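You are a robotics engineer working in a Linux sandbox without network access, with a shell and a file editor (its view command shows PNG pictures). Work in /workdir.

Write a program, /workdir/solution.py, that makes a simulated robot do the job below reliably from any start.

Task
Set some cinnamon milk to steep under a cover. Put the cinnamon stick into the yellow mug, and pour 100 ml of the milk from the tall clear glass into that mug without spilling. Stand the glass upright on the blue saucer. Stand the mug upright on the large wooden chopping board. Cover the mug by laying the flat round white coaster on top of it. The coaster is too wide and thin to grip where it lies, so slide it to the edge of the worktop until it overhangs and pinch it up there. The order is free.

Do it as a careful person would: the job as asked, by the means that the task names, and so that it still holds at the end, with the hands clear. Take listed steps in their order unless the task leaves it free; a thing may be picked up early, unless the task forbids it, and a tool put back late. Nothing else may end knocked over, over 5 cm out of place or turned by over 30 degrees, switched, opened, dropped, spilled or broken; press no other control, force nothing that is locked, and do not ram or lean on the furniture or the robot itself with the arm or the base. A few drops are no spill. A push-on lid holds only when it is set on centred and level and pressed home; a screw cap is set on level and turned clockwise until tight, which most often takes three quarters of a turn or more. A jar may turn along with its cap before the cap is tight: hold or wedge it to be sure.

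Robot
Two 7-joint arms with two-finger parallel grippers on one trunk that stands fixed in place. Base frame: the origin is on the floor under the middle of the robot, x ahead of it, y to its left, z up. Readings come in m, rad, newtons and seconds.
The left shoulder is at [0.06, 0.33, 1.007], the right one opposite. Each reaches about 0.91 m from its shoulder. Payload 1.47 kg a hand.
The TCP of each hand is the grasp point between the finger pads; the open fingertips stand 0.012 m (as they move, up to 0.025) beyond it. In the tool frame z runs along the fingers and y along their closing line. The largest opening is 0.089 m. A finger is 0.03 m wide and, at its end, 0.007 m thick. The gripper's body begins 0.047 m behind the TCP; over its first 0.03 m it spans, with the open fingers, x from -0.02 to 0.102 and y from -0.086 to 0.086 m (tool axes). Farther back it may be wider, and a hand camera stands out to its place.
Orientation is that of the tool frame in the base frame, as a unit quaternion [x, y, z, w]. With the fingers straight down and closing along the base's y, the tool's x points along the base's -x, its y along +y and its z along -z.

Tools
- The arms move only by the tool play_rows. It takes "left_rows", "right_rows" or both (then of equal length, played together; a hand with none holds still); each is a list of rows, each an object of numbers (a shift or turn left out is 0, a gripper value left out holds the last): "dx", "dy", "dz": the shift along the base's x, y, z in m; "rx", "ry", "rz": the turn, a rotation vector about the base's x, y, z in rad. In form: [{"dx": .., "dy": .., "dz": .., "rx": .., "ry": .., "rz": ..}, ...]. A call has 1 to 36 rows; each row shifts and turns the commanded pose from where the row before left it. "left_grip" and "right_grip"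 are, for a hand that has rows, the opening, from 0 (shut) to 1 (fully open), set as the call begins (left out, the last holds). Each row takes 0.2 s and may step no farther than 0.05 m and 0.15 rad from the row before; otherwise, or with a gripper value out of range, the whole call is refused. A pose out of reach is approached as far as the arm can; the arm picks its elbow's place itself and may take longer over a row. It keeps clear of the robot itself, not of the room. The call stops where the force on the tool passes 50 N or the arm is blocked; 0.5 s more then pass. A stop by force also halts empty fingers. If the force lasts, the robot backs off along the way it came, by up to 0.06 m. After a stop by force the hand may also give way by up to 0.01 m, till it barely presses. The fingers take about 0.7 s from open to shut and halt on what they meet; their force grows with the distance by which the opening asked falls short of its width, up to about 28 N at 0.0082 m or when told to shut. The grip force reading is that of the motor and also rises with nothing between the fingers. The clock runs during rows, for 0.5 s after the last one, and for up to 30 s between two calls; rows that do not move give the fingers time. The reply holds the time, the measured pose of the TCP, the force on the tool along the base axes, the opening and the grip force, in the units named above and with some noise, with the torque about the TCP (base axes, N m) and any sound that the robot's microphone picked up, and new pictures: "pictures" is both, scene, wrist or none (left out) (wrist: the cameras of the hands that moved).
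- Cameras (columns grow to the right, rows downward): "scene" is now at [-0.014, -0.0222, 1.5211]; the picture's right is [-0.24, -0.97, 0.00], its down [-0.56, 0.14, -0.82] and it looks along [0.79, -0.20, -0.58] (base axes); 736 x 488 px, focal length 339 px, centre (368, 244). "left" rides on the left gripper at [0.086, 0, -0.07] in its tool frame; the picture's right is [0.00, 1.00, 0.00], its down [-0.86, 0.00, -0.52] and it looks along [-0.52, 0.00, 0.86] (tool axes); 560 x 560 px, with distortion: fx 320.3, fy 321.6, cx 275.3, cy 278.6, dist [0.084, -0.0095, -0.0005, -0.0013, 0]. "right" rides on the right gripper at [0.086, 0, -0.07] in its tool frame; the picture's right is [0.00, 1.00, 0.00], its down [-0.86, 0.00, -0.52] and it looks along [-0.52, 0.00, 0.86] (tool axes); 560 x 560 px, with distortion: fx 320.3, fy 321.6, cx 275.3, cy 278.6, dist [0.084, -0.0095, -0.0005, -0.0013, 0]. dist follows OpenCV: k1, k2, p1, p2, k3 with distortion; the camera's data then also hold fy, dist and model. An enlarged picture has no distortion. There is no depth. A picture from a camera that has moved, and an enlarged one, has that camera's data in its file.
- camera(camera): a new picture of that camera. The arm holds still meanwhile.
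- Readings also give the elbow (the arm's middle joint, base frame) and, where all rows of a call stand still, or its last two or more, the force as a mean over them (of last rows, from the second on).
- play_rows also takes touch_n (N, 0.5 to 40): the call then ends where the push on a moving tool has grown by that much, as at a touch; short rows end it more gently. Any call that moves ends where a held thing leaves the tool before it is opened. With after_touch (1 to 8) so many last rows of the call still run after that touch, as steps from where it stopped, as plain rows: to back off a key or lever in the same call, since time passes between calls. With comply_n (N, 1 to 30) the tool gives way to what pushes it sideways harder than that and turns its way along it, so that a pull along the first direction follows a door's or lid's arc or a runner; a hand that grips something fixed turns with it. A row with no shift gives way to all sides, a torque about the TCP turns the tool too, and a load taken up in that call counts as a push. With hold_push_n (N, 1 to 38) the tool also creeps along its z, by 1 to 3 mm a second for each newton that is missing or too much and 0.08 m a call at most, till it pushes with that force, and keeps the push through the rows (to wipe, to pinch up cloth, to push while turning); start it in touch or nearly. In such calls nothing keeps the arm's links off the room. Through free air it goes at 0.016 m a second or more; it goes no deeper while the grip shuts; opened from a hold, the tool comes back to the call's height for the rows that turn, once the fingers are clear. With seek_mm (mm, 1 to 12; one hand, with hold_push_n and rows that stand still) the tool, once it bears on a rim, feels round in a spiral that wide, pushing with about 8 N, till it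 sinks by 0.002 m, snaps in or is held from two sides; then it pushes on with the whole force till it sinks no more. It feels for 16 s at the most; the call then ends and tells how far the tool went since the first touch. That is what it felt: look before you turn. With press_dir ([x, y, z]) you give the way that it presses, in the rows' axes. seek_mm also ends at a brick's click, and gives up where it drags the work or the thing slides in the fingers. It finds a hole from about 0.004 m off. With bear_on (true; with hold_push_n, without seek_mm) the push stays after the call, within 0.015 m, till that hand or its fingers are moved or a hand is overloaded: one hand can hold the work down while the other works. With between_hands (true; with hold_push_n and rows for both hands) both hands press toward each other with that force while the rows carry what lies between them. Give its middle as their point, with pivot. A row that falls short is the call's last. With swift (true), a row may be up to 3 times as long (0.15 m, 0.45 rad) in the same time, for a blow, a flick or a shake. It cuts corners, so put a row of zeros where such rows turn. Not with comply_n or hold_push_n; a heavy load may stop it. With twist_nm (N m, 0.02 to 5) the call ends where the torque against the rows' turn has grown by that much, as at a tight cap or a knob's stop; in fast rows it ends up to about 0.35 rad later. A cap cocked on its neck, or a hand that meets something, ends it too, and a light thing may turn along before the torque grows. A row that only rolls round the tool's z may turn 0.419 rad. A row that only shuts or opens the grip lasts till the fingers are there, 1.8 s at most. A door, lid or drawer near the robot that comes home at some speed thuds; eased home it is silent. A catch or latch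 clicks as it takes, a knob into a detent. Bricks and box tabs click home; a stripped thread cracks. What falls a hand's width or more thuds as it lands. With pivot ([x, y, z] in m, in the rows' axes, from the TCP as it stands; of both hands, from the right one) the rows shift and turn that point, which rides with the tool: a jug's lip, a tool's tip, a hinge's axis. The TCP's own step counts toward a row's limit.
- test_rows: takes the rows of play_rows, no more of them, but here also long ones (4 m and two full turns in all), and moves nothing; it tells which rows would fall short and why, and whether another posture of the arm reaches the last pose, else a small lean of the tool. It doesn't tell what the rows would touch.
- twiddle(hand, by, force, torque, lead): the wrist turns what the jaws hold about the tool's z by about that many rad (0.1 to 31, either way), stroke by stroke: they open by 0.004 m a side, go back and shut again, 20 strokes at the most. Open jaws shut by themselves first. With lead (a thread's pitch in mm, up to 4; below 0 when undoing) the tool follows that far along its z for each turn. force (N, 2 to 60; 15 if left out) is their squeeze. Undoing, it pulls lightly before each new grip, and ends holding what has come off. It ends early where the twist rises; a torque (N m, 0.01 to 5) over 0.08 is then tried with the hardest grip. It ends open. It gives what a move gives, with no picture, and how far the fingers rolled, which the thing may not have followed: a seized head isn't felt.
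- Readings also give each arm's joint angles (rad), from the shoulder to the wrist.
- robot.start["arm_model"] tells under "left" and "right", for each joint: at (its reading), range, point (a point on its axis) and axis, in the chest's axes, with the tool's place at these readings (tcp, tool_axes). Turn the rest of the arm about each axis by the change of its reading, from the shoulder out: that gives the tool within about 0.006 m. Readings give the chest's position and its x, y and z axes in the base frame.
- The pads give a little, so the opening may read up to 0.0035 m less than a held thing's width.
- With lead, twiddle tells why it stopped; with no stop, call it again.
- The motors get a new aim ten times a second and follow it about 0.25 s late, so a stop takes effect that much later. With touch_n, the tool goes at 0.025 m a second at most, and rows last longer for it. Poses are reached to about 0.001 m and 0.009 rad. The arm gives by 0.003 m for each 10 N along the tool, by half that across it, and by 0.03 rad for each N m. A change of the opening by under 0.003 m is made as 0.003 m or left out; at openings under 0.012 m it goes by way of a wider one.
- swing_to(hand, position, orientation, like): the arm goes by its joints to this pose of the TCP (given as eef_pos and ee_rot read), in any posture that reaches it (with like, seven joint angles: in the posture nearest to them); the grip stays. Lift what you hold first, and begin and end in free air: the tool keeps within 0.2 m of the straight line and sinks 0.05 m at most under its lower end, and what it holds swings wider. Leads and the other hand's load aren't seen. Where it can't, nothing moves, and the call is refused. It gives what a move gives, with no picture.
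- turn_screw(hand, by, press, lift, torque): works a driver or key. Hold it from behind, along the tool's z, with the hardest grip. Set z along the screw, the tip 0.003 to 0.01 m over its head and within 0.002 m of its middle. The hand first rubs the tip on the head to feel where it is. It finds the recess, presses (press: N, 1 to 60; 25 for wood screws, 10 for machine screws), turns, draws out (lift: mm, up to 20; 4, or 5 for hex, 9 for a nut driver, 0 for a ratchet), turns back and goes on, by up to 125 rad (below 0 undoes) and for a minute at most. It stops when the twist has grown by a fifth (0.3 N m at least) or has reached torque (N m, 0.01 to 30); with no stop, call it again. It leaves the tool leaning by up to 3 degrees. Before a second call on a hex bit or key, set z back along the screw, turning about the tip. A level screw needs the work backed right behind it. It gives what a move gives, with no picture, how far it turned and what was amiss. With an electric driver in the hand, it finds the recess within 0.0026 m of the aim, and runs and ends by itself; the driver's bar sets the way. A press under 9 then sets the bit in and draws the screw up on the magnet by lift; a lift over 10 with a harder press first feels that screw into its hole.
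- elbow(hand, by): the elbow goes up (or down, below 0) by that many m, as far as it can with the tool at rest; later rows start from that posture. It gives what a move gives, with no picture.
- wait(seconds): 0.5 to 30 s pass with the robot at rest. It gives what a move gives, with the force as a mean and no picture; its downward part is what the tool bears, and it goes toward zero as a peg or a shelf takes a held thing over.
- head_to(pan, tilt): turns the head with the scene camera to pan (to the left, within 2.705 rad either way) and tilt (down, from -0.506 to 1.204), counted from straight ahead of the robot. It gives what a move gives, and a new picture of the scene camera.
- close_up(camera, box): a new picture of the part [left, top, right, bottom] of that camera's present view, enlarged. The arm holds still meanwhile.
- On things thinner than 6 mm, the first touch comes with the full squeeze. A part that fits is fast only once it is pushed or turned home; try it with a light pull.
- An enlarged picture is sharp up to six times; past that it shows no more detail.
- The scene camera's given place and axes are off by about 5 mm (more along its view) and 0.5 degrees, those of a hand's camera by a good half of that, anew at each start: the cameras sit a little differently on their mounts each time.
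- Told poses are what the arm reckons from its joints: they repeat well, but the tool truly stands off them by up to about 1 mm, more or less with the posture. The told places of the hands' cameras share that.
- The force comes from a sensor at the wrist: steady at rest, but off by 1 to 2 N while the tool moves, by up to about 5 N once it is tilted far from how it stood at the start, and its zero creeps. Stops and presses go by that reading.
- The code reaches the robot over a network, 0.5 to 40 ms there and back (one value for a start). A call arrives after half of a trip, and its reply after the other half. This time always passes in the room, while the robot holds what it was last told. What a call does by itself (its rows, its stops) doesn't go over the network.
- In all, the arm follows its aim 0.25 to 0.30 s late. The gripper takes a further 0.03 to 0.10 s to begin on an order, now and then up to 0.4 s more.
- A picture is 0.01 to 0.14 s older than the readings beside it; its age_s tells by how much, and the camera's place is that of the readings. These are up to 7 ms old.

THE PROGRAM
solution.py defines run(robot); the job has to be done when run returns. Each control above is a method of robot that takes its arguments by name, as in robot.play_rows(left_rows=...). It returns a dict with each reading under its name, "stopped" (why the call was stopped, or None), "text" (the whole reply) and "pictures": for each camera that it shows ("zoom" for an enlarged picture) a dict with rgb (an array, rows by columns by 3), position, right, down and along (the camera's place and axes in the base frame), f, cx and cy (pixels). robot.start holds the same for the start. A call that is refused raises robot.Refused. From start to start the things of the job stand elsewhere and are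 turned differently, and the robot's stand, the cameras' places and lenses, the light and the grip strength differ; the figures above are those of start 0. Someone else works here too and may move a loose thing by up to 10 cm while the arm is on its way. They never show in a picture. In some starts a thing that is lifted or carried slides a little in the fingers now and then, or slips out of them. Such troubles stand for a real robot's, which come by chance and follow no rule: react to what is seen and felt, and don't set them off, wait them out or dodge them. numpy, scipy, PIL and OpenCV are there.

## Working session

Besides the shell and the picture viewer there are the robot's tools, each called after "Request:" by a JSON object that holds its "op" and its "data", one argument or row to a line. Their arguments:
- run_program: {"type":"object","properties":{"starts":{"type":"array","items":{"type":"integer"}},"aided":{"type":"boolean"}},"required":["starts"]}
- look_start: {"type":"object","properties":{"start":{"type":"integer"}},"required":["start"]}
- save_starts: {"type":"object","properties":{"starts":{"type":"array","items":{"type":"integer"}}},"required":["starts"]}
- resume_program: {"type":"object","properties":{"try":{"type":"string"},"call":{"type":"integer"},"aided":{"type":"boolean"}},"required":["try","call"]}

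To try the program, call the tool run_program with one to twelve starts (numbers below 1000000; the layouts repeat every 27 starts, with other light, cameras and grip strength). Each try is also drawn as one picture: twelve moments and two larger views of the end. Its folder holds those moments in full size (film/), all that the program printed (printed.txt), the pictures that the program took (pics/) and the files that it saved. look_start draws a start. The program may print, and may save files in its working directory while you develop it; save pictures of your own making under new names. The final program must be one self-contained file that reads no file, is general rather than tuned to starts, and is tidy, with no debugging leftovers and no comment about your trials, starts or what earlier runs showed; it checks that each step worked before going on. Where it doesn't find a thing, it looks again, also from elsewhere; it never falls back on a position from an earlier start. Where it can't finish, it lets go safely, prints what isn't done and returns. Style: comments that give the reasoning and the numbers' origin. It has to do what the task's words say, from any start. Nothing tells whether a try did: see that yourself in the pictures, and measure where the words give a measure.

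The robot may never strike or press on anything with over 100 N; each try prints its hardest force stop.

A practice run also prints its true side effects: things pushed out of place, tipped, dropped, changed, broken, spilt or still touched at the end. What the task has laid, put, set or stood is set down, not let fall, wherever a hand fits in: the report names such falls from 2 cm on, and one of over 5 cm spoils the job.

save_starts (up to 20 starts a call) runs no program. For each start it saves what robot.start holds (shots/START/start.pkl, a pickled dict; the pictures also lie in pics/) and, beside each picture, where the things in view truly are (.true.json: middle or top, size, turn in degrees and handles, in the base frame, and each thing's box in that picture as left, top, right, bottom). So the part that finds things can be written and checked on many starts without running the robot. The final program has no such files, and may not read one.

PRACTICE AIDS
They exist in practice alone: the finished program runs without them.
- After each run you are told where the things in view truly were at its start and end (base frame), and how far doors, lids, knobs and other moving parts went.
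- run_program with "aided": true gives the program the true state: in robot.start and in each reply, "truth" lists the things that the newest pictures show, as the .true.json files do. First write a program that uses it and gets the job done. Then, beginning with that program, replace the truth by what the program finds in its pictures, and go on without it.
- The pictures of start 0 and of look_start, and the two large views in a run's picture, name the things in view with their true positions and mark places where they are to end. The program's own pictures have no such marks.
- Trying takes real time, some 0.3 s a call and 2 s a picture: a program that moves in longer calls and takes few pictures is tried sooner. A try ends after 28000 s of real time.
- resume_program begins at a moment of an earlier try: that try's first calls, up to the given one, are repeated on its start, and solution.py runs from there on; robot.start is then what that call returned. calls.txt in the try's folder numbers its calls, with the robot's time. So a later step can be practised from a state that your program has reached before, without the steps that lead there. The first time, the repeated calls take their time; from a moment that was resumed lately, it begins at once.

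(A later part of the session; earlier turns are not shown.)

```bash
cd /workdir; cat src/e3_fit.py; sed -n 285,302p src/g_job.py; grep -n "def poured" -A14 src/d_moves.py; grep -n "def tipped" -B2 -A25 src/d_moves.py
```

```text
# ---------------------------------------------------------------------------------------------
# Fitting outlines to the fingers and to what they hold; these views are in the tool's frame
# ---------------------------------------------------------------------------------------------

def search_grid(score, start, reaches, rounds, count=7):
    """The parameters that score highest, by ever finer grids; score also gets the grid's pitch."""
    best, reaches = np.array(start, float), np.array(reaches, float)
    unit = np.stack(np.meshgrid(*[np.linspace(-1, 1, count if reach else 1) for reach in reaches]), -1)
    for _ in range(rounds):
        trials = best + unit.reshape(-1, len(best)) * reaches
        values = score(trials, 2 * reaches[0] / (count - 1))
        best, reaches = trials[np.argmax(values)], reaches * 3 / (count - 1)
    return best, float(values.max())


def rightward(pixels):
    """Unit vectors to the right of lines in a picture; zero where a line has shrunk to a point."""
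    way = np.gradient(pixels, axis=-2)
    return way[..., ::-1] * (-1, 1) / (np.linalg.norm(way, axis=-1, keepdims=True) + 1e-9)


def rise_across(view, image, pixels, offsets):
    return view.sample(image, pixels + offsets) - view.sample(image, pixels - offsets)


def camera_shift(view):
    """How far a hand's camera is off its told place, from the outline of its open fingers.

    The view is in the tool's frame. Returns the shift and how well the outline fits, up to 1.
    """
    # The corners of one finger as the camera sees them: along its back, over the tip, down the pad.
    corners = np.array([(0.015, 0.0062, -0.002), (0.015, 0.0062, 0.012), (0.015, 0.0010, 0.012),
                        (0.012, 0.0, 0.012), (-0.013, 0.0, 0.012), (-0.015, 0.0, 0.010),
                        (-0.015, 0.0, -0.020)]) + (0, OPEN / 2, 0)
    shares = np.linspace(0.15, 0.85, 8)[:, None]
    lines = np.array([corners[i] + shares * (corners[i + 1] - corners[i]) for i in (0, 1, 3, 5)])
    lines = np.concatenate([lines, lines[:, ::-1] * (1, -1, 1)])
    outward = rightward(view.project(lines)).reshape(-1, 2)
    grey = view.rgb.mean(-1)
    # Anything well lighter than the black fingers counts alike as background.
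    light = ramp(grey, *(np.percentile(grey, 90) * np.array([0.2, 0.5])))

    def score(shifts, pitch):
        pixels = view.project(lines.reshape(-1, 3) - (shifts @ view.axes)[:, None])
        blur = max(1.0, 0.5 * pitch * view.focal[0] / 0.11)
        return rise_across(view, blurred(light, blur), pixels, blur * outward).mean(1)

    shift, value = search_grid(score, np.zeros(3), np.full(3, 0.012), 8)
    return shift, value / 0.6


def snap(view, channel, outline, start, step):
    """The parameters that lay an outline on the nearest steps of a channel, and the share that fits.

    The channel rises by "step" or more toward the outline's right, as one walks along it.
    """
    channel, best = blurred(channel, 1.0), np.array(start, float)
    for reach in (12, 6, 3):
        pixels = view.project(outline(best))
        pixels, across = pixels.reshape(-1, 2), rightward(pixels).reshape(-1, 2)
        offsets = np.linspace(-reach, reach, 8 * reach + 1)
        probes = pixels[:, None] + offsets[:, None] * across[:, None]
        rises = rise_across(view, channel, probes, 1.5 * across[:, None])
        targets = probes[np.arange(len(probes)), rises.argmax(1)]
        weights = ramp(rises.max(1), 0.3 * step, step) * view.shows(targets)

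        def misses(trial):
            return ((view.project(outline(trial)).reshape(-1, 2) - targets) * across).sum(1)

        best = least_squares(lambda trial: weights * misses(trial), best,
                             loss="cauchy", f_scale=reach / 3, x_scale="jac").x
    return best, float(np.mean(weights * (np.abs(misses(best)) < 1.5)))


def best_line(view, lines, labels):
    """Of closely spaced lines, the label of the one that an edge runs along, and the match, up to 1.

    A line is made of arcs that all have to match; the array's shape is (lines, arcs, points, 3).
    """
    # Milk differs most from the worktop, the board and the mug in the blue channel.
    slopes = edges(np.log(view.rgb[..., 2] + 12), view.clear > 0, 0.005)
    pixels = view.project(lines)
    slopes = view.sample(slopes, pixels)
    across = (slopes[..., ::-1] * rightward(pixels)).sum(-1)
    # Slopes across a line speak for it, slopes along it against it.
    match = ((2 * across ** 2 - (slopes ** 2).sum(-1)) * view.shows(pixels)).mean(2)
    match = np.maximum(match, 0).prod(1) ** (1 / lines.shape[1])
    near = np.abs(np.arange(len(match)) - np.argmax(match)) < 20
    weight = np.maximum(match - 0.7 * match.max(), 0) * near
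    return float(np.average(labels, weights=weight + 1e-12)), float(match.max())


def seat_in_fingers(view, name, grip):
    """A held vessel's grip as its rim shows it, and how much of the rim fits, up to 1.

    The view is in the tool's frame. Between flat pads a thing can only shift along them and turn
    about their closing line.
    """
    radius, height = (MUG_INNER, MUG_HEIGHT) if name == "mug" else (GLASS_LIP, GLASS_HEIGHT)
    centre = grip.foot + grip.frame[:, 2] * height
    ring = circle(1.0, 0.0, 80) @ grip.frame.T

    def rim(trials, size=radius):
        tipping = np.swapaxes(turn(trials[..., 3:] * (0, 1, 0)), -1, -2)
        return size * ring @ tipping + centre + trials[..., None, :3]

    # The mug's rim is a yellow line; the glass's mirrors the dark gripper. Neither is 25 px wide.
    if name == "mug":
        channel = np.minimum(np.minimum(view.rgb[..., 0], view.rgb[..., 1]) - view.rgb[..., 2], 70)
    else:
        channel = -view.rgb.mean(-1)
    line = ramp(cv2.morphologyEx(blurred(channel, 1.0), cv2.MORPH_TOPHAT, np.ones((25, 25))), 10, 60)

    def score(trials, pitch):
        pixels = view.project(rim(trials, radius + 0.001))
        blur = max(3.0, 0.4 * pitch * view.focal[0] / 0.09)
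        return (view.sample(blurred(line, blur), pixels) * view.shows(pixels)).mean(1)

    # It may sit as it did, or have crept a little, or have slid far with or without turning.
    starts = [np.zeros(4)]
    for reach, twist, count in ((0.008, 0.08, 11), (0.045, 0, 25), (0.045, 0.45, 11)):
        starts.append(search_grid(score, np.zeros(4), (reach, 0, reach, twist), 4, count)[0])
    # A ring looks the same when it is tipped over past the line of sight, so tilt counts against a fit.
    best, share = max((snap(view, channel, rim, start, 20) for start in starts),
                      key=lambda fit: fit[1] - abs(fit[0][3]))
    tilt = best[3]
    if name == "glass":
        # The rim's facets leave the tilt unsure by 3 degrees; the near edge of the foot settles it.
        tilts = tilt + np.arange(-6, 6, 0.1) * DEG
        sole = circle(GLASS_SOLE, -height, 80)[24:57] @ grip.frame.T
        soles = sole @ np.swapaxes(turn(np.outer(tilts, (0, 1, 0))), 1, 2) + centre + best[:3]
        found, match = best_line(view, soles[:, None], tilts)
        tilt, unsure = (found, 1.5 * DEG) if match > 0.45 else (tilt, 3.5 * DEG)
        tilt *= abs(tilt) > unsure
    frame = turn((0, tilt, 0)) @ grip.frame
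    return grip._replace(foot=centre + best[:3] - frame[:, 2] * height, frame=frame), share


def bore(z):
    return np.interp(z, (GLASS_FLOOR, GLASS_HEIGHT), GLASS_BORE)


def volume_under(level, tilt):
    """The glass's content up to a level surface that crosses its axis at a height, summed in slices."""
    z = np.linspace(GLASS_FLOOR, GLASS_HEIGHT, 400)
    cut = np.clip((z - level) / (bore(z) * max(np.tan(tilt), 0.02)), -1, 1)
    segments = bore(z) ** 2 * (np.arccos(cut) - cut * np.sqrt(1 - cut ** 2))
    return 1e6 * (GLASS_HEIGHT - GLASS_FLOOR) * np.mean(segments)


def level_of(volume):
    levels = np.linspace(GLASS_FLOOR, GLASS_HEIGHT, 27)
    return float(np.interp(volume, [volume_under(level, 0.0) for level in levels], levels))


def volume_kept(tilt):
    """What stays in the tipped glass, level with its lip."""
    return volume_under(GLASS_HEIGHT - GLASS_BORE[1] * np.tan(tilt), tilt)


def tilt_that_keeps(volume):
    """Milk stops running while it still stands a little over the lip; the gauge gives by how much."""
    tilts = np.linspace(MOST_TILT, 0.0, 177)
    level = np.interp(volume, [volume_kept(tilt) for tilt in tilts], tilts)
    return float(min(level + np.interp(volume, (30, 80), (0.5, 1.1)) * DEG, MOST_TILT))


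def milk_in_glass(view, foot):
    """The volume in a standing glass, and how well its rim and the milk's edge show, up to 1."""
    # The rim gives the glass's place as this very picture has it, whatever the camera's error.
    rim = circle(GLASS_BORE[1] - 0.0005, GLASS_HEIGHT, 80)
    foot, share = snap(view, -view.rgb.mean(-1), lambda trial: trial + rim, foot, 20)
    # The surface's far and near thirds; its sides run along the wall's outline at any level.
    angles = bearing(foot - view.position) + np.array([[0.0], [np.pi]]) + np.linspace(-60, 60, 50) * DEG
    arcs = np.stack([np.cos(angles), np.sin(angles), 0 * angles], -1)
    levels = np.arange(GLASS_FLOOR, GLASS_HEIGHT - 0.015, 0.0002)
    z = levels[:, None, None, None]
    level, match = best_line(view, foot + bore(z) * arcs + z * UP, levels)
    return volume_under(level, 0.0), min(share, match)

    # ----- pouring -----

    def tilt(self, hand, choice):
        return np.arccos(min(1.0, (self.body.pose(hand)[1] @ choice["grip"].frame)[2, 2]))

    def tip(self, hand, choice, end, knee=MOST_TILT):
        """Turn the glass about its lip: 12 degrees a second, but 3.5 beyond a knee, where milk runs."""
        start = self.tilt(hand, choice)
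        tilts = np.r_[np.arange(0.0, knee, 2.5 * DEG), np.arange(knee, MOST_TILT, 0.7 * DEG)]
        tilts = tilts[(tilts > min(start, end)) & (tilts < max(start, end))]
        # Going back is done twice as fast, which cuts the stream off cleanly.
        tilts = np.r_[tilts if end > start else tilts[::-2], end]
        self.body.move(hand, [self.moves.tipped(choice, tilt) for tilt in tilts], CAREFUL, eased=False)

    def pour(self, hand, choice):
        """Tip the glass until what is to stay in it stands level with its lip."""
        scene = self.scene
95:    def poured(self):
96-        """A pour is true to about 4 ml, so 5 ml short is not topped up; an empty glass gives no more."""
97-        return self.filled is not None and self.milk < max(self.filled - DOSE + 5, 10)
98-
99-    def covered(self):
100-        return "coaster" in self.things and self.things["coaster"].foot[2] > TOP + MUG_HEIGHT / 2
101-
102-    def depth(self, point):
103-        """How far a point lies behind the front edge."""
104-        return float(np.dot(point, self.inward)) - self.edge
105-
106-    def spot(self, along, depth):
107-        """The point of the worktop at a place along its edge and a depth behind it."""
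108-        return self.leftward * along + self.inward * (self.edge + depth) + UP * TOP
109-
306-    # ----- pouring -----
307-
308:    def tipped(self, choice, tilt):
309-        """The leg that holds the glass at a tilt, with its lip over the mug and its wall off the rim."""
310-        mug = self.scene.things["mug"].foot
311-        toward = heading(choice["azimuth"] + choice["slant"])
312-        slope = tilt + np.arctan2(GLASS_RADIUS - GLASS_FOOT_RADIUS, GLASS_HEIGHT)
313-        # The wall keeps 0.012 from the rim, more while the glass is still upright. The lip ends
314-        # 0.008 short of the mug's axis, since the stream leaves it with some speed.
315-        gap, lip = np.interp(tilt, (0, 30 * DEG), (0.025, 0.012)), -0.008
316-        rise = min(0.075, (gap + (lip + MUG_RADIUS) * np.cos(slope)) / np.sin(slope))
317-        if slope < np.pi / 4:
318-            lip = min(lip, (rise * np.sin(slope) - gap) / np.cos(slope) - MUG_RADIUS)
319-        axes = turn(np.cross(UP, toward) * tilt) @ turn(UP * choice["azimuth"])
320-        foot = (mug + toward * lip + UP * (MUG_HEIGHT + rise)
321-                - axes @ (heading(choice["slant"]) * GLASS_RADIUS + UP * GLASS_HEIGHT))
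322-        return carrying(choice["grip"], foot, axes, choice["width"], (("all", "glass"), ("load", "mug")))
323-
324-    def bring_glass(self, hand, choice):
325-        """Carry the glass to the mug's side.
326-
327-        It will be tipped slantwise: straight sideways the palm would bear on the mug's rim, and
328-        straight ahead the wrist would have to climb high over it.
329-        """
330-        options = []
331-        for azimuth, cost in fan(self.outward(hand, self.scene.things["mug"].foot), 60 * DEG, 20 * DEG):
332-            for slant, slant_cost in ((45, 0.0), (-45, 0.0), (28, 0.2), (-28, 0.2), (58, 0.2), (-58, 0.2)):
333-                settled = {**choice, "azimuth": azimuth, "slant": slant * DEG}
```

```bash
cd /workdir/dev; cat t34.py; cat vis.py; grep -n "PIC\|gauge\|tilt\|seat" ../runs/042_start172/trace.txt | head -80; cat ../src/e4_eyes.py
```

```text
exec(open('vis.py').read())
want=sys.argv[2:]; ims={}
for run in sorted({w.split(':')[0] for w in want}):
    for r in looks(run.replace('_','_start')):
        if r['id'] in want: ims[r['id']]=r['pic']['rgb']
sheet([ims[w] for w in want],int(sys.argv[1]),400,labels=want)
import sys,pickle,glob,time,numpy as np
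import os
files=['a_head.py','b_geometry.py','c_plan.py','d_moves.py']+sorted(f for f in os.listdir('/workdir/src') if f.startswith('e') and f.endswith('.py'))
for f in files: exec(compile(open('/workdir/src/'+f).read(),'/workdir/src/'+f,'exec'))
np.set_printoptions(precision=4,suppress=True,linewidth=170)
def trace(*a): pass
NAMES={'board':'large chopping board','mug':'yellow mug','glass':'tall glass','saucer':'saucer','coaster':'coaster','stick':'cinnamon stick'}
def true_things(truth):
    out={}
    for t in truth or []:
        for n,k in NAMES.items():
            if t['name']==k:
                y=np.radians(t['yaw'])
                if n=='board': c=at_height(t.get('top',t.get('centre')),TOP)
                else:
                    c=np.array(t['centre'],float); c[2]-=t['size'][2]/2
                    if n=='mug': c-=0.0175*heading(y)
                out[n]=Thing(c,y)
    return out
def looks(pattern,tags=None,name=None):
    for f in sorted(glob.glob('/workdir/runs/'+pattern+'/looks.pkl')):
        with open(f,'rb') as h:
            i=0
            while True:
                try: r=pickle.load(h)
                except EOFError: break
                i+=1
                if (tags and r['tag'] not in tags) or (name and r.get('name')!=name): continue
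                r['pic']['rgb']=cv2.imdecode(r['pic']['rgb'],1); r['run']=f.split('/')[-2]; r['id']=r['run'].replace('_start','_')+':%d'%i; r['T']=true_things(r['truth'])
                yield r
def sheet(ims,cols,H,out='/workdir/v/a.png',labels=None):
    o=[]
    for i,im in enumerate(ims):
        im=np.clip(im,0,255).astype(np.uint8)
        if im.ndim==2: im=np.dstack([im]*3)
        s=H/im.shape[0]; im=np.ascontiguousarray(cv2.resize(im,(int(im.shape[1]*s),H),interpolation=cv2.INTER_AREA if s<1 else cv2.INTER_CUBIC)[...,::-1])
        if labels: cv2.putText(im,str(labels[i]),(3,12),0,0.4,(0,0,0),3);cv2.putText(im,str(labels[i]),(3,12),0,0.4,(0,255,255),1)
        o.append(im)
    rows=[np.hstack(o[i:i+cols]) for i in range(0,len(o),cols)]; W=max(r.shape[1] for r in rows)
    cv2.imwrite(out,np.vstack([np.pad(r,((0,0),(0,W-r.shape[1]),(0,0))) for r in rows]))
L=pickle.load(open('/workdir/dev/layouts.pkl','rb'))
def true_scene(s):
    T=true_things(L[s%27].values()); b=T['board']; sc=Scene(b.yaw,b.foot@heading(b.yaw)-0.25); sc.middle=b.foot@sc.leftward+0.41; return sc,T
2:PIC 1 scene survey/survey/head_views t=11.5
3:PIC 2 zoom survey/survey t=11.5
4:PIC 3 scene survey/survey/head_views t=12.9
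5:PIC 4 zoom survey/survey t=12.9
6:PIC 5 scene survey/survey/head_views t=14.3
7:PIC 6 zoom survey/survey t=14.3
8:PIC 7 scene survey/survey/head_views t=15.7
9:PIC 8 zoom survey/survey t=15.7
35:PIC 9 scene survey/survey t=22.8
37:PIC 10 left survey/look_out/look_round/hand_views t=26.7
46:PIC 11 right survey/look_out/look_round/hand_views t=36.1
53:PIC 12 right survey/look_out/look_round/hand_views t=39.4
57:PIC 13 left advance/mug_to_board/pick_vessel/reach/look_round/hand_views t=48.1
61:PIC 14 left advance/mug_to_board/pick_vessel/reach/find/look_at/hand_views t=52.7
65:PIC 15 left advance/mug_to_board/pick_vessel/regard/seat/hand_views t=61.0
66:  seat mug 1.0 [ 0.0004 -0.0001 -0.0019] -0.2876
67:PIC 16 left advance/mug_to_board/pick_vessel/secure/regard/seat/hand_views t=62.4
68:  seat mug 1.0 [0.0001 0.     0.0001] 0.0617
70:PIC 17 left advance/mug_to_board/deliver/convey/secure/regard/seat/hand_views t=75.4
71:  seat mug 1.0 [-0.0028  0.     -0.0066] -1.7878
72:PIC 18 left advance/mug_to_board/deliver/moved/look_at/hand_views t=75.4
75:PIC 19 left advance/mug_to_board/deliver/stand/leave/find/look_at/hand_views t=84.2
81:PIC 20 left advance/stick_to_mug/reach/look_round/hand_views t=90.8
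84:PIC 21 left advance/stick_to_mug/reach/find/look_at/hand_views t=94.0
88:PIC 22 left advance/stick_to_mug/moved/look_at/hand_views t=110.4
91:PIC 23 left advance/stick_to_mug/look_round/hand_views t=120.4
96:PIC 24 left advance/pour_milk/pick_vessel/reach/look_round/hand_views t=135.0
99:PIC 25 left advance/pour_milk/pick_vessel/reach/find/look_at/hand_views t=138.6
102:PIC 26 left advance/pour_milk/pick_vessel/gauge/gauge/hand_views t=138.6
104:gauge 170.5784 0.5286
106:PIC 27 left advance/pour_milk/pick_vessel/regard/seat/hand_views t=147.5
107:  seat glass 0.525 [0.0027 0.0002 0.0003] 0.0
108:PIC 28 left advance/pour_milk/pick_vessel/secure/regard/seat/hand_views t=148.9
109:  seat glass 0.5738 [ 0.0003 -0.0004 -0.0003] 0.0
111:PIC 29 left advance/pour_milk/convey/unshifted/secure/regard/seat/hand_views t=176.2
112:  seat glass 0.6808 [ 0.0006 -0.0008 -0.0009] 0.0
113:PIC 30 left advance/pour_milk/moved/look_at/hand_views t=176.2
115:PIC 31 left advance/pour_milk/pour/unshifted/secure/regard/seat/hand_views t=181.8
116:  seat glass 0.6018 [ 0.0004 -0.0002 -0.0003] 0.0
117:PIC 32 left advance/pour_milk/pour/moved/look_at/hand_views t=181.8
119:tilt 74.5598 74.4695
120:tilt 76.0598 76.3416 keep 70.5784 slant -45.0
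121:PIC 33 left advance/pour_milk/pour/regard/seat/hand_views t=199.4
122:  seat glass 0.55 [ 0.0003 -0.0002 -0.0003] 0.0
123:PIC 34 left advance/pour_milk/secure/regard/seat/hand_views t=204.8
124:  seat glass 0.6587 [-0.      0.      0.0001] 0.0
126:PIC 35 left advance/pour_milk/deliver/convey/secure/regard/seat/hand_views t=228.0
127:  seat glass 0.6375 [ 0.      0.     -0.0001] 0.0
129:PIC 36 left advance/pour_milk/deliver/convey/secure/regard/seat/hand_views t=233.5
130:  seat glass 0.6375 [ 0.0004  0.0011 -0.0043] 0.0
131:PIC 37 left advance/pour_milk/deliver/moved/look_at/hand_views t=233.5
134:PIC 38 left advance/pour_milk/deliver/stand/leave/find/look_at/hand_views t=242.6
140:PIC 39 left advance/pour_milk/deliver/stand/leave/gauge/gauge/hand_views t=242.6
142:gauge 52.4357 0.6894
145:PIC 40 left advance/slide_coaster/reach/look_round/hand_views t=254.9
148:PIC 41 left advance/slide_coaster/reach/find/look_at/hand_views t=257.8
155:PIC 42 left advance/slide_coaster/look_out/look_round/hand_views t=273.4
162:PIC 43 left advance/cover_mug/reach/look_round/hand_views t=280.7
163:PIC 44 left advance/cover_mug/reach/find/look_at/hand_views t=283.1
168:PIC 45 left advance/cover_mug/moved/look_at/hand_views t=298.9
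171:PIC 46 scene survey/survey/head_views t=318.5
172:PIC 47 zoom survey/survey t=318.5
173:PIC 48 scene survey/survey/head_views t=319.9
174:PIC 49 zoom survey/survey t=319.9
175:PIC 50 scene survey/survey/head_views t=321.3
176:PIC 51 zoom survey/survey t=321.3
177:PIC 52 scene survey/survey/head_views t=322.7
178:PIC 53 zoom survey/survey t=322.7
204:PIC 54 scene survey/survey t=329.8
206:PIC 55 right survey/look_out/look_round/hand_views t=334.1
213:PIC 56 right survey/look_out/look_round/hand_views t=339.9
218:PIC 57 right survey/look_out/look_round/hand_views t=343.2
223:PIC 58 left survey/look_out/look_round/hand_views t=353.6
227:PIC 59 left survey/look_out/look_round/hand_views t=357.3
# ---------------------------------------------------------------------------------------------
# Looking
# ---------------------------------------------------------------------------------------------

# "doubt" is how far off the place that was seen may be.
Sighting = namedtuple("Sighting", "thing score doubt")


class Eyes:
    """Takes pictures and keeps the scene up to date with them."""

    def __init__(self, body):
        self.body, self.mounts, self.doubts = body, {}, {}
        self.shifts = {hand: (0.0, np.zeros(3)) for hand in HANDS}     # best fit so far, its shift
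        pictures = body.readings["pictures"]
        for hand in HANDS:
            place, frame = body.pose(hand)
            self.mounts[hand] = {axis: pictures[hand][axis] @ frame for axis in ("right", "down", "along")}
            self.mounts[hand]["position"] = (pictures[hand]["position"] - place) @ frame
        self.scene = self.find_worktop(pictures["scene"])

    def find_worktop(self, picture):
        """The head sees the worktop's white front face, so the outline is that face's lower edge."""
        for pan in (0.0, 0.7, -0.7, None):
            facing, edge, length = front_edge(View(picture), TOP - TOP_THICKNESS,
                                              Patch((0.5, 0.0), 0.0, (0.5, 0.9), 0.005),
                                              np.arange(-70, 71) * DEG)
            trace("edge", facing / DEG, edge, length)
            if length > 0.3:
                return Scene(facing, edge)
            if pan is not None:
                picture = self.body.call("head_to", pan=pan, tilt=0.8)["pictures"]["scene"]
        raise Trouble("the worktop's edge is not to be seen")

    # ----- taking pictures -----

    def calibrated(self, hand):
        return self.shifts[hand][0] > 0.5

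    def hand_views(self, hand):
        """A new picture of a hand's camera, as views in the base's frame and in the tool's."""
        picture, width = self.body.picture(hand), self.body.width(hand)
        mounted = {**picture, **self.mounts[hand]}
        # The camera's told place strays from the tool's by 0.003, and it is the tool that has to
        # meet the things, so the camera is placed by its mount on the tool.
        place, frame = self.body.pose(hand)
        picture = {**picture, **{key: frame @ vector for key, vector in self.mounts[hand].items()}}
        picture["position"] += place
        if width > OPEN - 0.002 and self.shifts[hand][0] < 0.7:
            shift, fit = camera_shift(View(mounted))
            trace("shift", hand, shift, fit)
            if fit > max(self.shifts[hand][0], 0.4):
                self.shifts[hand] = fit, shift
        view, near = View(picture, self.shifts[hand][1]), View(mounted, self.shifts[hand][1])
        # The gripper's white body, which begins 0.047 behind the TCP, fills the bottom of the picture.
        near.clear[int(near.project(np.array([0.03, 0.0, -0.045]))[1]):] = 0
        view.clear = near.clear.copy()
        for side in (-1, 1):
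            view.clear *= 1 - near.silhouette(np.array(
                [(x, side * (width / 2 + out), fingertip(width) + z) for x in (-0.017, 0.017)
                 for out, z in ((0.0, 0.001), (0.008, 0.001), (0.0, -0.07), (0.035, -0.07))]))
        view.error = (0.001 if self.calibrated(hand) else 0.005), 0.006
        return view, near

    def face(self, point):
        """Turn the head to a point of the worktop, and return its picture."""
        way = at_height(point, TOP) - HEAD
        tilt = min(np.arctan2(-way[2], flat(way)), 1.2)
        return self.body.call("head_to", pan=bearing(way), tilt=tilt)["pictures"]["scene"]

    def head_views(self, patch):
        """The head's picture toward a patch of the worktop, whole and enlarged."""
        whole = View(self.face(patch.middle))
        # In the whole picture the robot's white arms would pass for the worktop.
        for hand, arm in self.body.arms.items():
            place, _, points, axes = arm.forward(self.body.joints(hand)[None])
            centres, radii = arm_spheres(arm, points, axes)
            chain = np.vstack([points[0, :6], place])
            whole.hide(spheres(centres[0, 3:], radii[3:] + 0.01))
            whole.hide(spheres(np.linspace(chain[:-1], chain[1:], 5), 0.07))
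        pixels = whole.project(patch.points[::5, ::5] + UP * (TOP + 0.04)).reshape(-1, 2)
        box = np.clip([pixels.min(0), pixels.max(0)], 0, whole.rgb.shape[1::-1]).astype(int)
        enlarged = self.body.call("close_up", camera="scene", box=box.ravel().tolist())["pictures"]["zoom"]
        return whole, View(enlarged)

    # ----- reading them -----

    def handicap(self, view, name, patch, z):
        """What is taken off a thing's score in each cell of a patch, if it is to rest at a height."""
        scene = self.scene
        # Nothing rests with its middle before the edge, or could be reached 0.52 behind it.
        ruled_out = np.abs(patch.points @ scene.inward - scene.edge - 0.255) > 0.265
        ruled_out |= ~scene.within_ends(patch.points, -0.02) | (scene.ground(name, patch.points) != z)
        # The mouth of the mug or the glass passes for a wider ring that lies further down.
        for other in ("mug", "glass"):
            if name in ("coaster", "glass") and name != other and scene.knows(other) and z < TOP + 0.05:
                ray = scene.things[other].foot + UP * FINDERS[other].height - view.position
                ghost = view.position + ray * (z + FINDERS[name].height - view.position[2]) / ray[2]
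                ruled_out |= flat(patch.points - ghost) < 0.02
        if name not in scene.things:
            return 1.0 * ruled_out
        return ruled_out + 0.08 * ramp(flat(patch.points - scene.things[name].foot), 0, 0.1)

    def sight(self, view, name, middle, half_sizes, finder=None):
        """The best candidate for a thing on a patch of the worktop, or None if there is none to believe."""
        scene, finder = self.scene, finder or FINDERS[name]
        patch, known = Patch(middle, scene.facing, half_sizes, finder.cell), scene.things.get(name)
        (place, yaw, score), z = max(
            ((finder.find(view, patch, z, self.handicap(view, name, patch, z), known and known.yaw), z)
             for z in np.unique(scene.ground(name, patch.points))), key=lambda found: found[0][2])
        way = at_height(place, z + finder.height) - view.position
        distance = np.linalg.norm(way)
        doubt = (view.error[0] + view.error[1] * distance) * distance / max(-way[2], 1e-3)
        trace("  sight", name, score, doubt, place, z)
        if score < finder.least:
            return None
        unmoved = known and flat(place - known.foot) < finder.slack
        return Sighting(known if unmoved else Thing(at_height(place, z), yaw), score, doubt)

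    def sight_near(self, view, name, finder=None):
        """Someone may have moved a thing by 0.10 since it was last seen."""
        reach = 0.11 + (0.25 if name == "board" else 0.08)
        return self.sight(view, name, self.scene.things[name].foot, (reach, reach), finder)

    def adopt(self, name, sighting):
        """Take a sighting over, unless it only agrees with a much sharper one. Returns the change."""
        known, doubt = self.scene.things.get(name), self.doubts.get(name, 1.0)
        change = flat(sighting.thing.foot - known.foot) if known else 1.0
        self.scene.missing.discard(name)
        if sighting.doubt > 1.5 * doubt and change < 1.5 * (sighting.doubt + doubt):
            return 0.0
        self.scene.things[name], self.doubts[name] = sighting.thing, sighting.doubt
        return change

    def expect(self, name, thing):
        """Note where the robot itself has put a thing, until a look tells better."""
        self.scene.things[name], self.doubts[name] = thing, 0.01

    def take_in(self, view, names, anywhere=()):
        """Update the things that clearly show in a hand's view, and return their names.

        Those listed as "anywhere" are looked for all over the view, the others near their places.
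        """
        scene, seen = self.scene, set()
        for name in names:
            if name in anywhere:
                aim = view.position + view.axes[2] * (TOP - view.position[2]) / view.axes[2, 2]
                sighting = self.sight(view, name, aim + scene.inward * (0.24 - scene.depth(aim)),
                                      (0.45, 0.6) if name == "board" else (0.33, 0.4))
            elif view.shows(view.project(scene.things[name].foot[None] + UP * FINDERS[name].height)):
                sighting = self.sight_near(view, name)
            else:
                continue
            excess = sighting.score - FINDERS[name].least if sighting else 0.0
            if excess < 0.08 or sighting.doubt > 0.02:
                continue
            if name == "board" and corners_in(view, sighting.thing) < 3:
                continue
            # A thing that is partly hidden scores less, and its place may be off by 0.017.
            self.adopt(name, sighting._replace(doubt=sighting.doubt + 0.012 * ramp(excess, 0.4, 0.15)))
            seen.add(name)
        if "mug" in seen and stick_shows_in(view, scene.things["mug"].foot):
            scene.spice()
            seen.add("stick")
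        if "coaster" in seen and scene.covered():
            seen |= {"mug"}
        return seen

    def refine_edge(self, view, near):
        """From over the worktop, its outline is the top's own edge, and sharper than the head saw it."""
        scene = self.scene
        if scene.depth(view.position) > 0.02:
            patch = Patch(near - scene.inward * scene.depth(near), scene.facing, (0.03, 0.22), 0.002)
            _, edge, length = front_edge(view, TOP, patch, [scene.facing])
            trace("  edge", edge, length)
            if length > 0.06:
                scene.edge = edge

    # ----- what the job asks for -----

    def survey(self):
        """Look along the whole worktop with the head. Returns the names of the things that are seen."""
        scene, seen = self.scene, set()
        tiles = [scene.spot(along, 0.22) for along in (-0.6, -0.2, 0.2, 0.6)]
        views = [self.head_views(Patch(tile, scene.facing, (0.28, 0.29), 0.01)) for tile in tiles]
        scene.middle = worktop_middle([whole for whole, _ in views],
                                      Patch(scene.spot(0.0, 0.0), scene.facing, (0.045, 1.2), 0.01))
        trace("middle", scene.middle)
        for name in FINDERS:
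            sightings = [self.sight(whole, name, scene.spot(scene.middle, 0.25), (0.3, TOP_WIDTH / 2))
                         if name == "board" else self.sight(enlarged, name, tile, (0.3, 0.3))
                         for tile, (whole, enlarged) in zip(tiles, views)]
            if any(sightings) and not (name == "stick" and scene.spiced):
                self.adopt(name, max(filter(None, sightings), key=lambda sighting: sighting.score))
                seen.add(name)
        self.face(scene.spot(scene.middle, 0.2))
        return seen

    def look_round(self, hand, wanted=()):
        """Take in all that an empty hand's camera shows; the wanted things may be anywhere."""
        names = [name for name in FINDERS if name in wanted or name in self.scene.things]
        return self.take_in(self.hand_views(hand)[0], names, wanted)

    def hide_held(self, view, near, hand, name, grip):
        """Leave out what is behind the held mug or the milk, and trust less what is behind glass."""
        def behind(radius, heights):
            ring = circle(radius, 0.0, 16)
            hull = np.vstack([ring, ring + np.outer(np.broadcast_to(heights, 16), UP)])
            return near.silhouette(hull @ grip.frame.T + grip.foot)

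        if name == "mug":
            view.clear *= 1 - behind(MUG_RADIUS, MUG_HEIGHT)
        elif name == "glass":
            # The milk stays level as the glass tips; 0.008 allows for 20 ml more than is reckoned.
            up = (self.body.pose(hand)[1] @ grip.frame)[2]
            levels = level_of(self.scene.milk) + 0.008 - circle(GLASS_BORE[0], 0.0, 16) @ up / up[2]
            view.clear *= 1 - behind(GLASS_BORE[1], np.clip(levels, 0.0, GLASS_HEIGHT))
            view.clear *= 1 - 0.3 * behind(GLASS_RADIUS + 0.001, GLASS_HEIGHT)

    def look_at(self, hand, name, held=None):
        """Look for a thing near its place, with the head if the hand's camera does not show it.

        Returns by how much its place has changed, or None if neither camera shows it. "held" is
        the name of what the hand holds and the grip on it.
        """
        scene, finder = self.scene, PAST_HELD.get((held and held[0], name), FINDERS[name])
        view, near = self.hand_views(hand)
        if held:
            self.hide_held(view, near, hand, *held)
        sighting = self.sight_near(view, name, finder)
        if not sighting:
            foot, reach = scene.things[name].foot, 0.36 if name == "board" else 0.19
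            sighting = self.sight_near(self.head_views(Patch(foot, 0.0, (reach, reach), 0.01))[1], name)
        change = sighting and self.adopt(name, sighting)
        if name == "coaster":
            self.refine_edge(view, scene.things[name].foot)
        if not held:
            self.take_in(view, [other for other in FINDERS if other != name and other in scene.things])
            if name == "mug" and stick_shows_in(view, scene.things["mug"].foot):
                scene.spice()
        return change

    def gauge(self, hand):
        """Measure the milk in the glass that stands before a hand. Returns whether it showed."""
        scene = self.scene
        volume, match = milk_in_glass(self.hand_views(hand)[0], scene.things["glass"].foot)
        trace("gauge", volume, match)
        # The milk's edge matches by 0.55 or more, other lines in the glass by 0.45 at most.
        if match > 0.48:
            scene.filled, scene.milk = scene.filled or volume, volume
        return match > 0.48

    def seat(self, hand, name, grip):
        """How a held vessel sits in the fingers, or None if its rim does not show."""
        seated, share = seat_in_fingers(self.hand_views(hand)[1], name, grip)
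        trace("  seat", name, share, (seated.foot - grip.foot) @ grip.frame, turn_between(grip.frame, seated.frame)[1] / DEG)
        return seated if share > 0.3 else None
```

```bash
cd /workdir/dev; export OMP_NUM_THREADS=1; python t34.py 4 042_172:26 042_172:28 042_172:29 042_172:33 042_172:34 042_172:35 042_172:36 042_172:39
```

```text
(no output)
```

View /workdir/v/a.png

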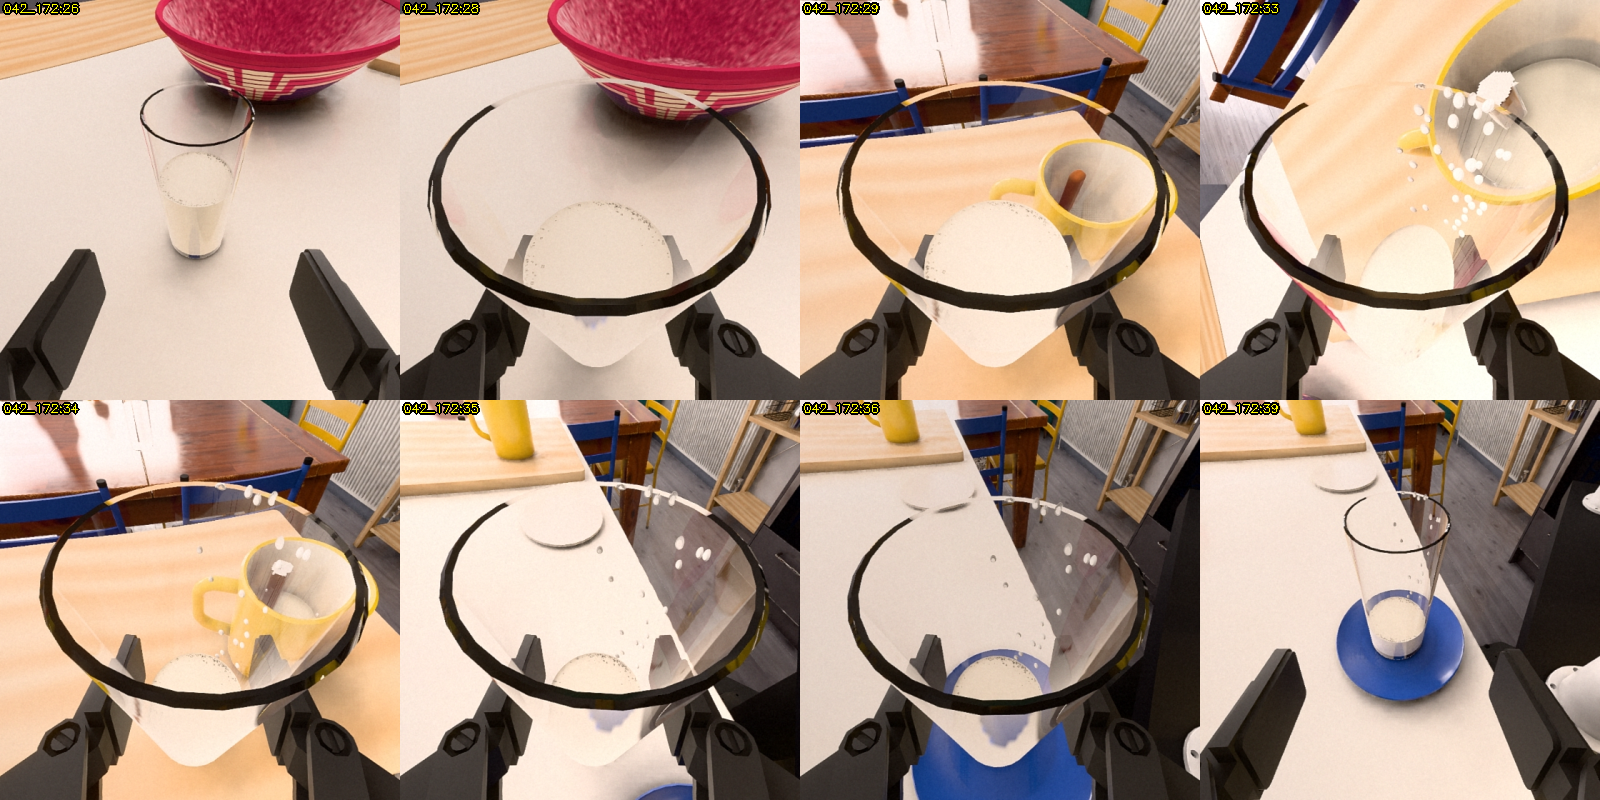

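```bash
cd /workdir/dev; cat ../src/e1_view.py; cat ../src/a_head.py; cat ../src/f_body.py; ls ../runs/*/looks.pkl | wc -l; ls ../runs/*/looks.pkl | cut -d/ -f3 | cut -d_ -f1 | uniq -c
```

```text
# ---------------------------------------------------------------------------------------------
# Pictures
# ---------------------------------------------------------------------------------------------

class View:
    """A picture with its camera's place and lens; the shift corrects the place, in camera axes."""

    def __init__(self, picture, shift=(0.0, 0.0, 0.0)):
        self.rgb = picture["rgb"].astype(np.float32)
        self.axes = np.array([picture["right"], picture["down"], picture["along"]], float)
        self.position = np.array(picture["position"], float) + shift @ self.axes
        self.focal = np.array([picture["f"], picture.get("fy", picture["f"])], float)
        self.centre = np.array([picture["cx"], picture["cy"]], float)
        self.distortion = picture.get("dist", (0.0,) * 5)
        self.clear = np.pad(np.ones(np.subtract(self.rgb.shape[:2], 6), np.float32), 3)
        self.error = 0.006, 0.01        # of the camera's place and axes, as told for the head's

    def project(self, points):
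        """Pixel places of points; those beside or behind the camera land outside the picture."""
        local = (points - self.position) @ self.axes.T
        x, y = np.moveaxis(np.clip(local[..., :2] / np.maximum(local[..., 2:], 1e-6), -1.7, 1.7), -1, 0)
        k1, k2, p1, p2, k3 = self.distortion
        r = x * x + y * y
        gain = 1 + r * (k1 + r * (k2 + r * k3))
        return self.centre + self.focal * np.stack([x * gain + 2 * p1 * x * y + p2 * (r + 2 * x * x),
                                                    y * gain + 2 * p2 * x * y + p1 * (r + 2 * y * y)], -1)

    def sample(self, image, pixels):
        """Values of an image at a one- or two-dimensional array of pixel places."""
        # The camera's data count from the picture's corner, OpenCV from the first pixel's middle.
        places = (pixels - 0.5).astype(np.float32).reshape(-1, pixels.shape[-2], 2)
        values = cv2.remap(image, places, None, cv2.INTER_LINEAR, borderMode=cv2.BORDER_REPLICATE)
        return values.reshape(pixels.shape[:-1] + image.shape[2:])

    def shows(self, pixels):
        return self.sample(self.clear, pixels) > 0.5

    def silhouette(self, points):
        """The pixels that a convex body with these points would cover."""
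        hull = cv2.convexHull(np.round(self.project(points)).astype(np.int32))
        return cv2.fillConvexPoly(np.zeros_like(self.clear), hull, 1.0)

    def hide(self, balls):
        """Leave out of account whatever is seen behind these spheres."""
        for ball in balls:
            way = ball[:3] - self.position
            if way @ self.axes[2] > ball[3]:
                across = np.linalg.svd(way[None])[2][[1, 2, 0]]
                self.clear *= 1 - self.silhouette(ball[:3] + circle(ball[3], 0.0, 12) @ across)


class Patch:
    """A level grid of points, onto which pictures are laid as if seen from straight above."""

    def __init__(self, middle, yaw, half_sizes, cell):
        self.middle, self.yaw, self.cell = at_height(middle, 0.0), yaw, cell
        along, across = (np.arange(-int(half / cell), int(half / cell) + 1) * cell for half in half_sizes)
        self.points = (self.middle + along[:, None, None] * heading(yaw)
                       + across[None, :, None] * heading(yaw + np.pi / 2))

    def seen_in(self, view, z):
        """The picture on this grid at a height, and which cells the picture covers."""
        pixels = view.project(self.points + UP * z)
        # Where a cell spans several pixels, they are averaged first.
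        span = self.cell * view.focal[0] / np.linalg.norm(self.middle + UP * z - view.position)
        return view.sample(blurred(view.rgb, max(0.5, 0.4 * span)), pixels), view.shows(pixels)


def blurred(image, sigma):
    return cv2.GaussianBlur(image, (0, 0), sigma)


def ramp(values, low, high):
    return np.clip((values - low) / (high - low), 0, 1)


# Colours are compared as logarithms of ratios, which the light's strength does not change.
# The 12 added to each keeps the grain of dark parts from counting as colour.

def lightness(rgb):
    return np.log(rgb.mean(-1) + 12)


def yellowness(rgb):
    """Up to 0.1 for the worktop, about 0.2 for the board, and 0.3 to 1.5 for the mug."""
    return np.maximum(np.log((np.minimum(rgb[..., 0], rgb[..., 1]) + 12) / (rgb[..., 2] + 12)), 0)


def redness(rgb):
    """Red over green: within 0.25 of zero for the mug, more for the stick."""
    return np.log((rgb[..., 0] + 12) / (rgb[..., 1] + 12))


def warmth(rgb):
    """Up to 0.18 for the worktop, 0.15 more for the board, about 1 for the stick, -1 for the saucer."""
    return np.log((rgb[..., 0] + 12) / (rgb[..., 2] + 12))


def is_light(rgb):
    """Half as bright as the worktop or more; the worktop is the brightest tenth of any picture."""
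    grey = rgb.mean(-1)
    return grey > 0.5 * max(np.percentile(grey, 90), 150)


def is_brown(rgb):
    """Red over green over blue, unlike the mug (red equals green) and crimson (blue over green)."""
    return (redness(rgb) > 0.25) & (yellowness(rgb) > 0.2)


def edges(channel, covered, faintest):
    """Slopes down and across an image, scaled so that any edge well above the grain has length one."""
    slopes = np.stack(np.gradient(blurred(channel, 0.8)), -1) * covered[..., None]
    squares = (slopes ** 2).sum(-1)
    grain = max(faintest, 2 * np.sqrt(np.median(squares[covered]))) if covered.any() else faintest
    return (slopes / np.sqrt(squares + grain ** 2)[..., None]).astype(np.float32)


"""Cinnamon milk, set to steep under a cover.

The mug goes onto the board first, while it is empty. Then the stick goes in, 100 ml of milk are
poured, the glass is stood on the saucer, and the coaster is slid to the edge, pinched and laid on.

The head camera finds the things to about a centimetre, a hand camera again just before each is
used. Moves are chosen by a search over grips and arm postures against a model of the worktop.
Lengths are in m, angles in rad, volumes in ml, and places in the base frame.
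"""
from collections import namedtuple
from functools import partial

import cv2
import numpy as np
from scipy.optimize import least_squares
from scipy.spatial.transform import Rotation

DEG = np.pi / 180
UP = np.array([0.0, 0.0, 1.0])
HANDS = ("left", "right")
DOSE = 100.0

# The sizes of the kitchen's things: their known outer sizes, and details from enlarged pictures.
TOP, TOP_THICKNESS, TOP_WIDTH = 0.91, 0.028, 1.18       # the worktop
BOARD_SIZE, BOARD_HEIGHT = (0.45, 0.32), 0.018
MUG_HEIGHT, MUG_RADIUS, MUG_INNER, MUG_FLOOR = 0.092, 0.041, 0.0355, 0.006
HANDLE_REACH, HANDLE_LOW, HANDLE_HIGH = 0.076, 0.012, 0.081
HANDLE_LINE = ((0.050, 0.074), (0.060, 0.074), (0.068, 0.068), (0.070, 0.056), (0.069, 0.044),
               (0.065, 0.033), (0.058, 0.025), (0.049, 0.020))     # its middle, as (reach, height)
GLASS_HEIGHT, GLASS_FOOT_RADIUS, GLASS_RADIUS = 0.140, 0.027, 0.032
GLASS_FLOOR, GLASS_BORE = 0.010, (0.025, 0.030)    # inner radius at the floor and at the rim
GLASS_SOLE, GLASS_LIP = 0.0255, 0.0285          # radii of the lines that its foot and rim show
SAUCER_RADIUS, SAUCER_HEIGHT, SAUCER_WELL = 0.065, 0.018, 0.005
COASTER_RADIUS, COASTER_HEIGHT = 0.066, 0.007
STICK_LENGTH, STICK_WIDTH, STICK_HEIGHT = 0.080, 0.012, 0.010

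HEAD = np.array([0.0, 0.0, 1.51])               # about where the head's camera is
OPEN = 0.089                                    # the jaws' widest opening


class Trouble(Exception):
    """A step did not go as planned; it may be tried again after a fresh look."""


class NoWay(Trouble):
    """Neither arm can begin a step as things stand; nothing has been moved."""


# ---------------------------------------------------------------------------------------------
# Driving the robot
# ---------------------------------------------------------------------------------------------

# The most that a row of 0.2 s shifts and turns; the robot allows 0.05 m and 0.15 rad.
BRISK, CAREFUL = (0.04, 0.14), (0.022, 0.08)


class Body:
    """The robot's controls, with its newest readings kept."""

    def __init__(self, robot):
        self.robot, self.readings = robot, robot.start
        self.arms = {hand: Arm(robot.start, hand) for hand in HANDS}
        self.trail = []             # the legs gone through since a thing was last gripped

    def call(self, control, **arguments):
        try:
            reply = getattr(self.robot, control)(**arguments)
        except self.robot.Refused as refusal:
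            raise Trouble(f"{control} was refused: {refusal}") from refusal
        if "left_eef_pos" in reply:
            self.readings = reply
        return reply

    def pose(self, hand):
        return (np.array(self.readings[hand + "_eef_pos"]),
                Rotation.from_quat(self.readings[hand + "_ee_rot"]).as_matrix())

    def joints(self, hand):
        return np.array(self.readings[hand + "_joint angles"])

    def width(self, hand):
        return self.readings[hand + "_gripper_width"]

    def play(self, hand, steps, **extras):
        """Play rows of (shift, turn), 36 to a call. Returns why they stopped, or None."""
        rows = [dict(zip(("dx", "dy", "dz", "rx", "ry", "rz"), map(float, step))) for step in steps]
        for first in range(0, len(rows), 36):
            reply = self.call("play_rows", **{hand + "_rows": rows[first:first + 36]}, **extras)
            if reply["stopped"]:
                return reply["stopped"]
        return None

    def steps_through(self, hand, legs, pace, eased):
        place, frame = self.pose(hand)
        steps = []
        for leg in legs:
            whole = np.r_[leg.place - place, turn_between(frame, leg.frame)]
            size = max(np.linalg.norm(whole[:3]) / pace[0], np.linalg.norm(whole[3:]) / pace[1])
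            # An eased leg follows half a cosine, whose top speed is pi / 2 times its mean.
            marks = np.linspace(0, 1, int(size * (np.pi / 2 if eased else 1)) + 2)
            steps += list(np.outer(np.diff((1 - np.cos(np.pi * marks)) / 2 if eased else marks), whole))
            place, frame = leg.place, leg.frame
        return steps

    def move(self, hand, legs, pace=BRISK, eased=True):
        """Go through the legs and make sure of having arrived."""
        # The arm trails its aim by 0.3 s, so a still row lets the last reading catch up.
        stopped = self.play(hand, self.steps_through(hand, legs, pace, eased) + [np.zeros(6)])
        place, frame = self.pose(hand)
        if stopped:
            raise Trouble(f"the {hand} arm was stopped: {stopped}")
        if (np.linalg.norm(place - legs[-1].place) > 0.01
                or np.linalg.norm(turn_between(frame, legs[-1].frame)) > 3 * DEG):
            raise Trouble(f"the {hand} arm fell short")
        self.trail += legs

    def feel(self, hand, legs, force, step=0.005):
        """Creep through the legs until the force on the tool changes. Returns whether it did."""
        stopped = self.play(hand, self.steps_through(hand, legs, (step, 0.04), False), touch_n=force)
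        if stopped and "as much as was asked" not in stopped:
            raise Trouble(f"the {hand} arm was stopped: {stopped}")
        return bool(stopped)

    def shifted(self, hand, shift):
        place, frame = self.pose(hand)
        return Leg(place + shift, frame, self.width(hand))

    def grip(self, hand, opening):
        """Set the jaws and return their width once they have come to rest."""
        self.play(hand, np.zeros((5, 6)), **{hand + "_grip": float(np.clip(opening / OPEN, 0, 1))})
        return self.width(hand)

    def swing(self, hand, joints, stride=1.4):
        """Go to a posture, in strides short enough that the robot keeps to the line that was checked."""
        start = self.joints(hand)
        for posture in np.linspace(start, joints, int(np.abs(joints - start).max() / stride) + 2)[1:]:
            place, frame, _, _ = self.arms[hand].forward(posture[None])
            try:
                reply = self.call("swing_to", hand=hand, position=place[0].tolist(), like=posture.tolist(),
                                  orientation=Rotation.from_matrix(frame[0]).as_quat().tolist())
            except Trouble:
                # The robot refuses a stride on which the tool would stray far from a straight line.
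                if stride < 0.4:
                    raise
                return self.swing(hand, joints, stride / 2)
            if reply["stopped"]:
                raise Trouble(f"the {hand} arm was stopped: {reply['stopped']}")

    def picture(self, camera):
        return self.call("camera", camera=camera)["pictures"][camera]


152
      1 014
      2 016
      8 017
      2 021
      4 025
      5 026
      8 027
      6 031
      8 032
     12 033
     12 034
     12 036
     12 037
     12 038
     12 039
     12 040
     12 042
     12 043
```

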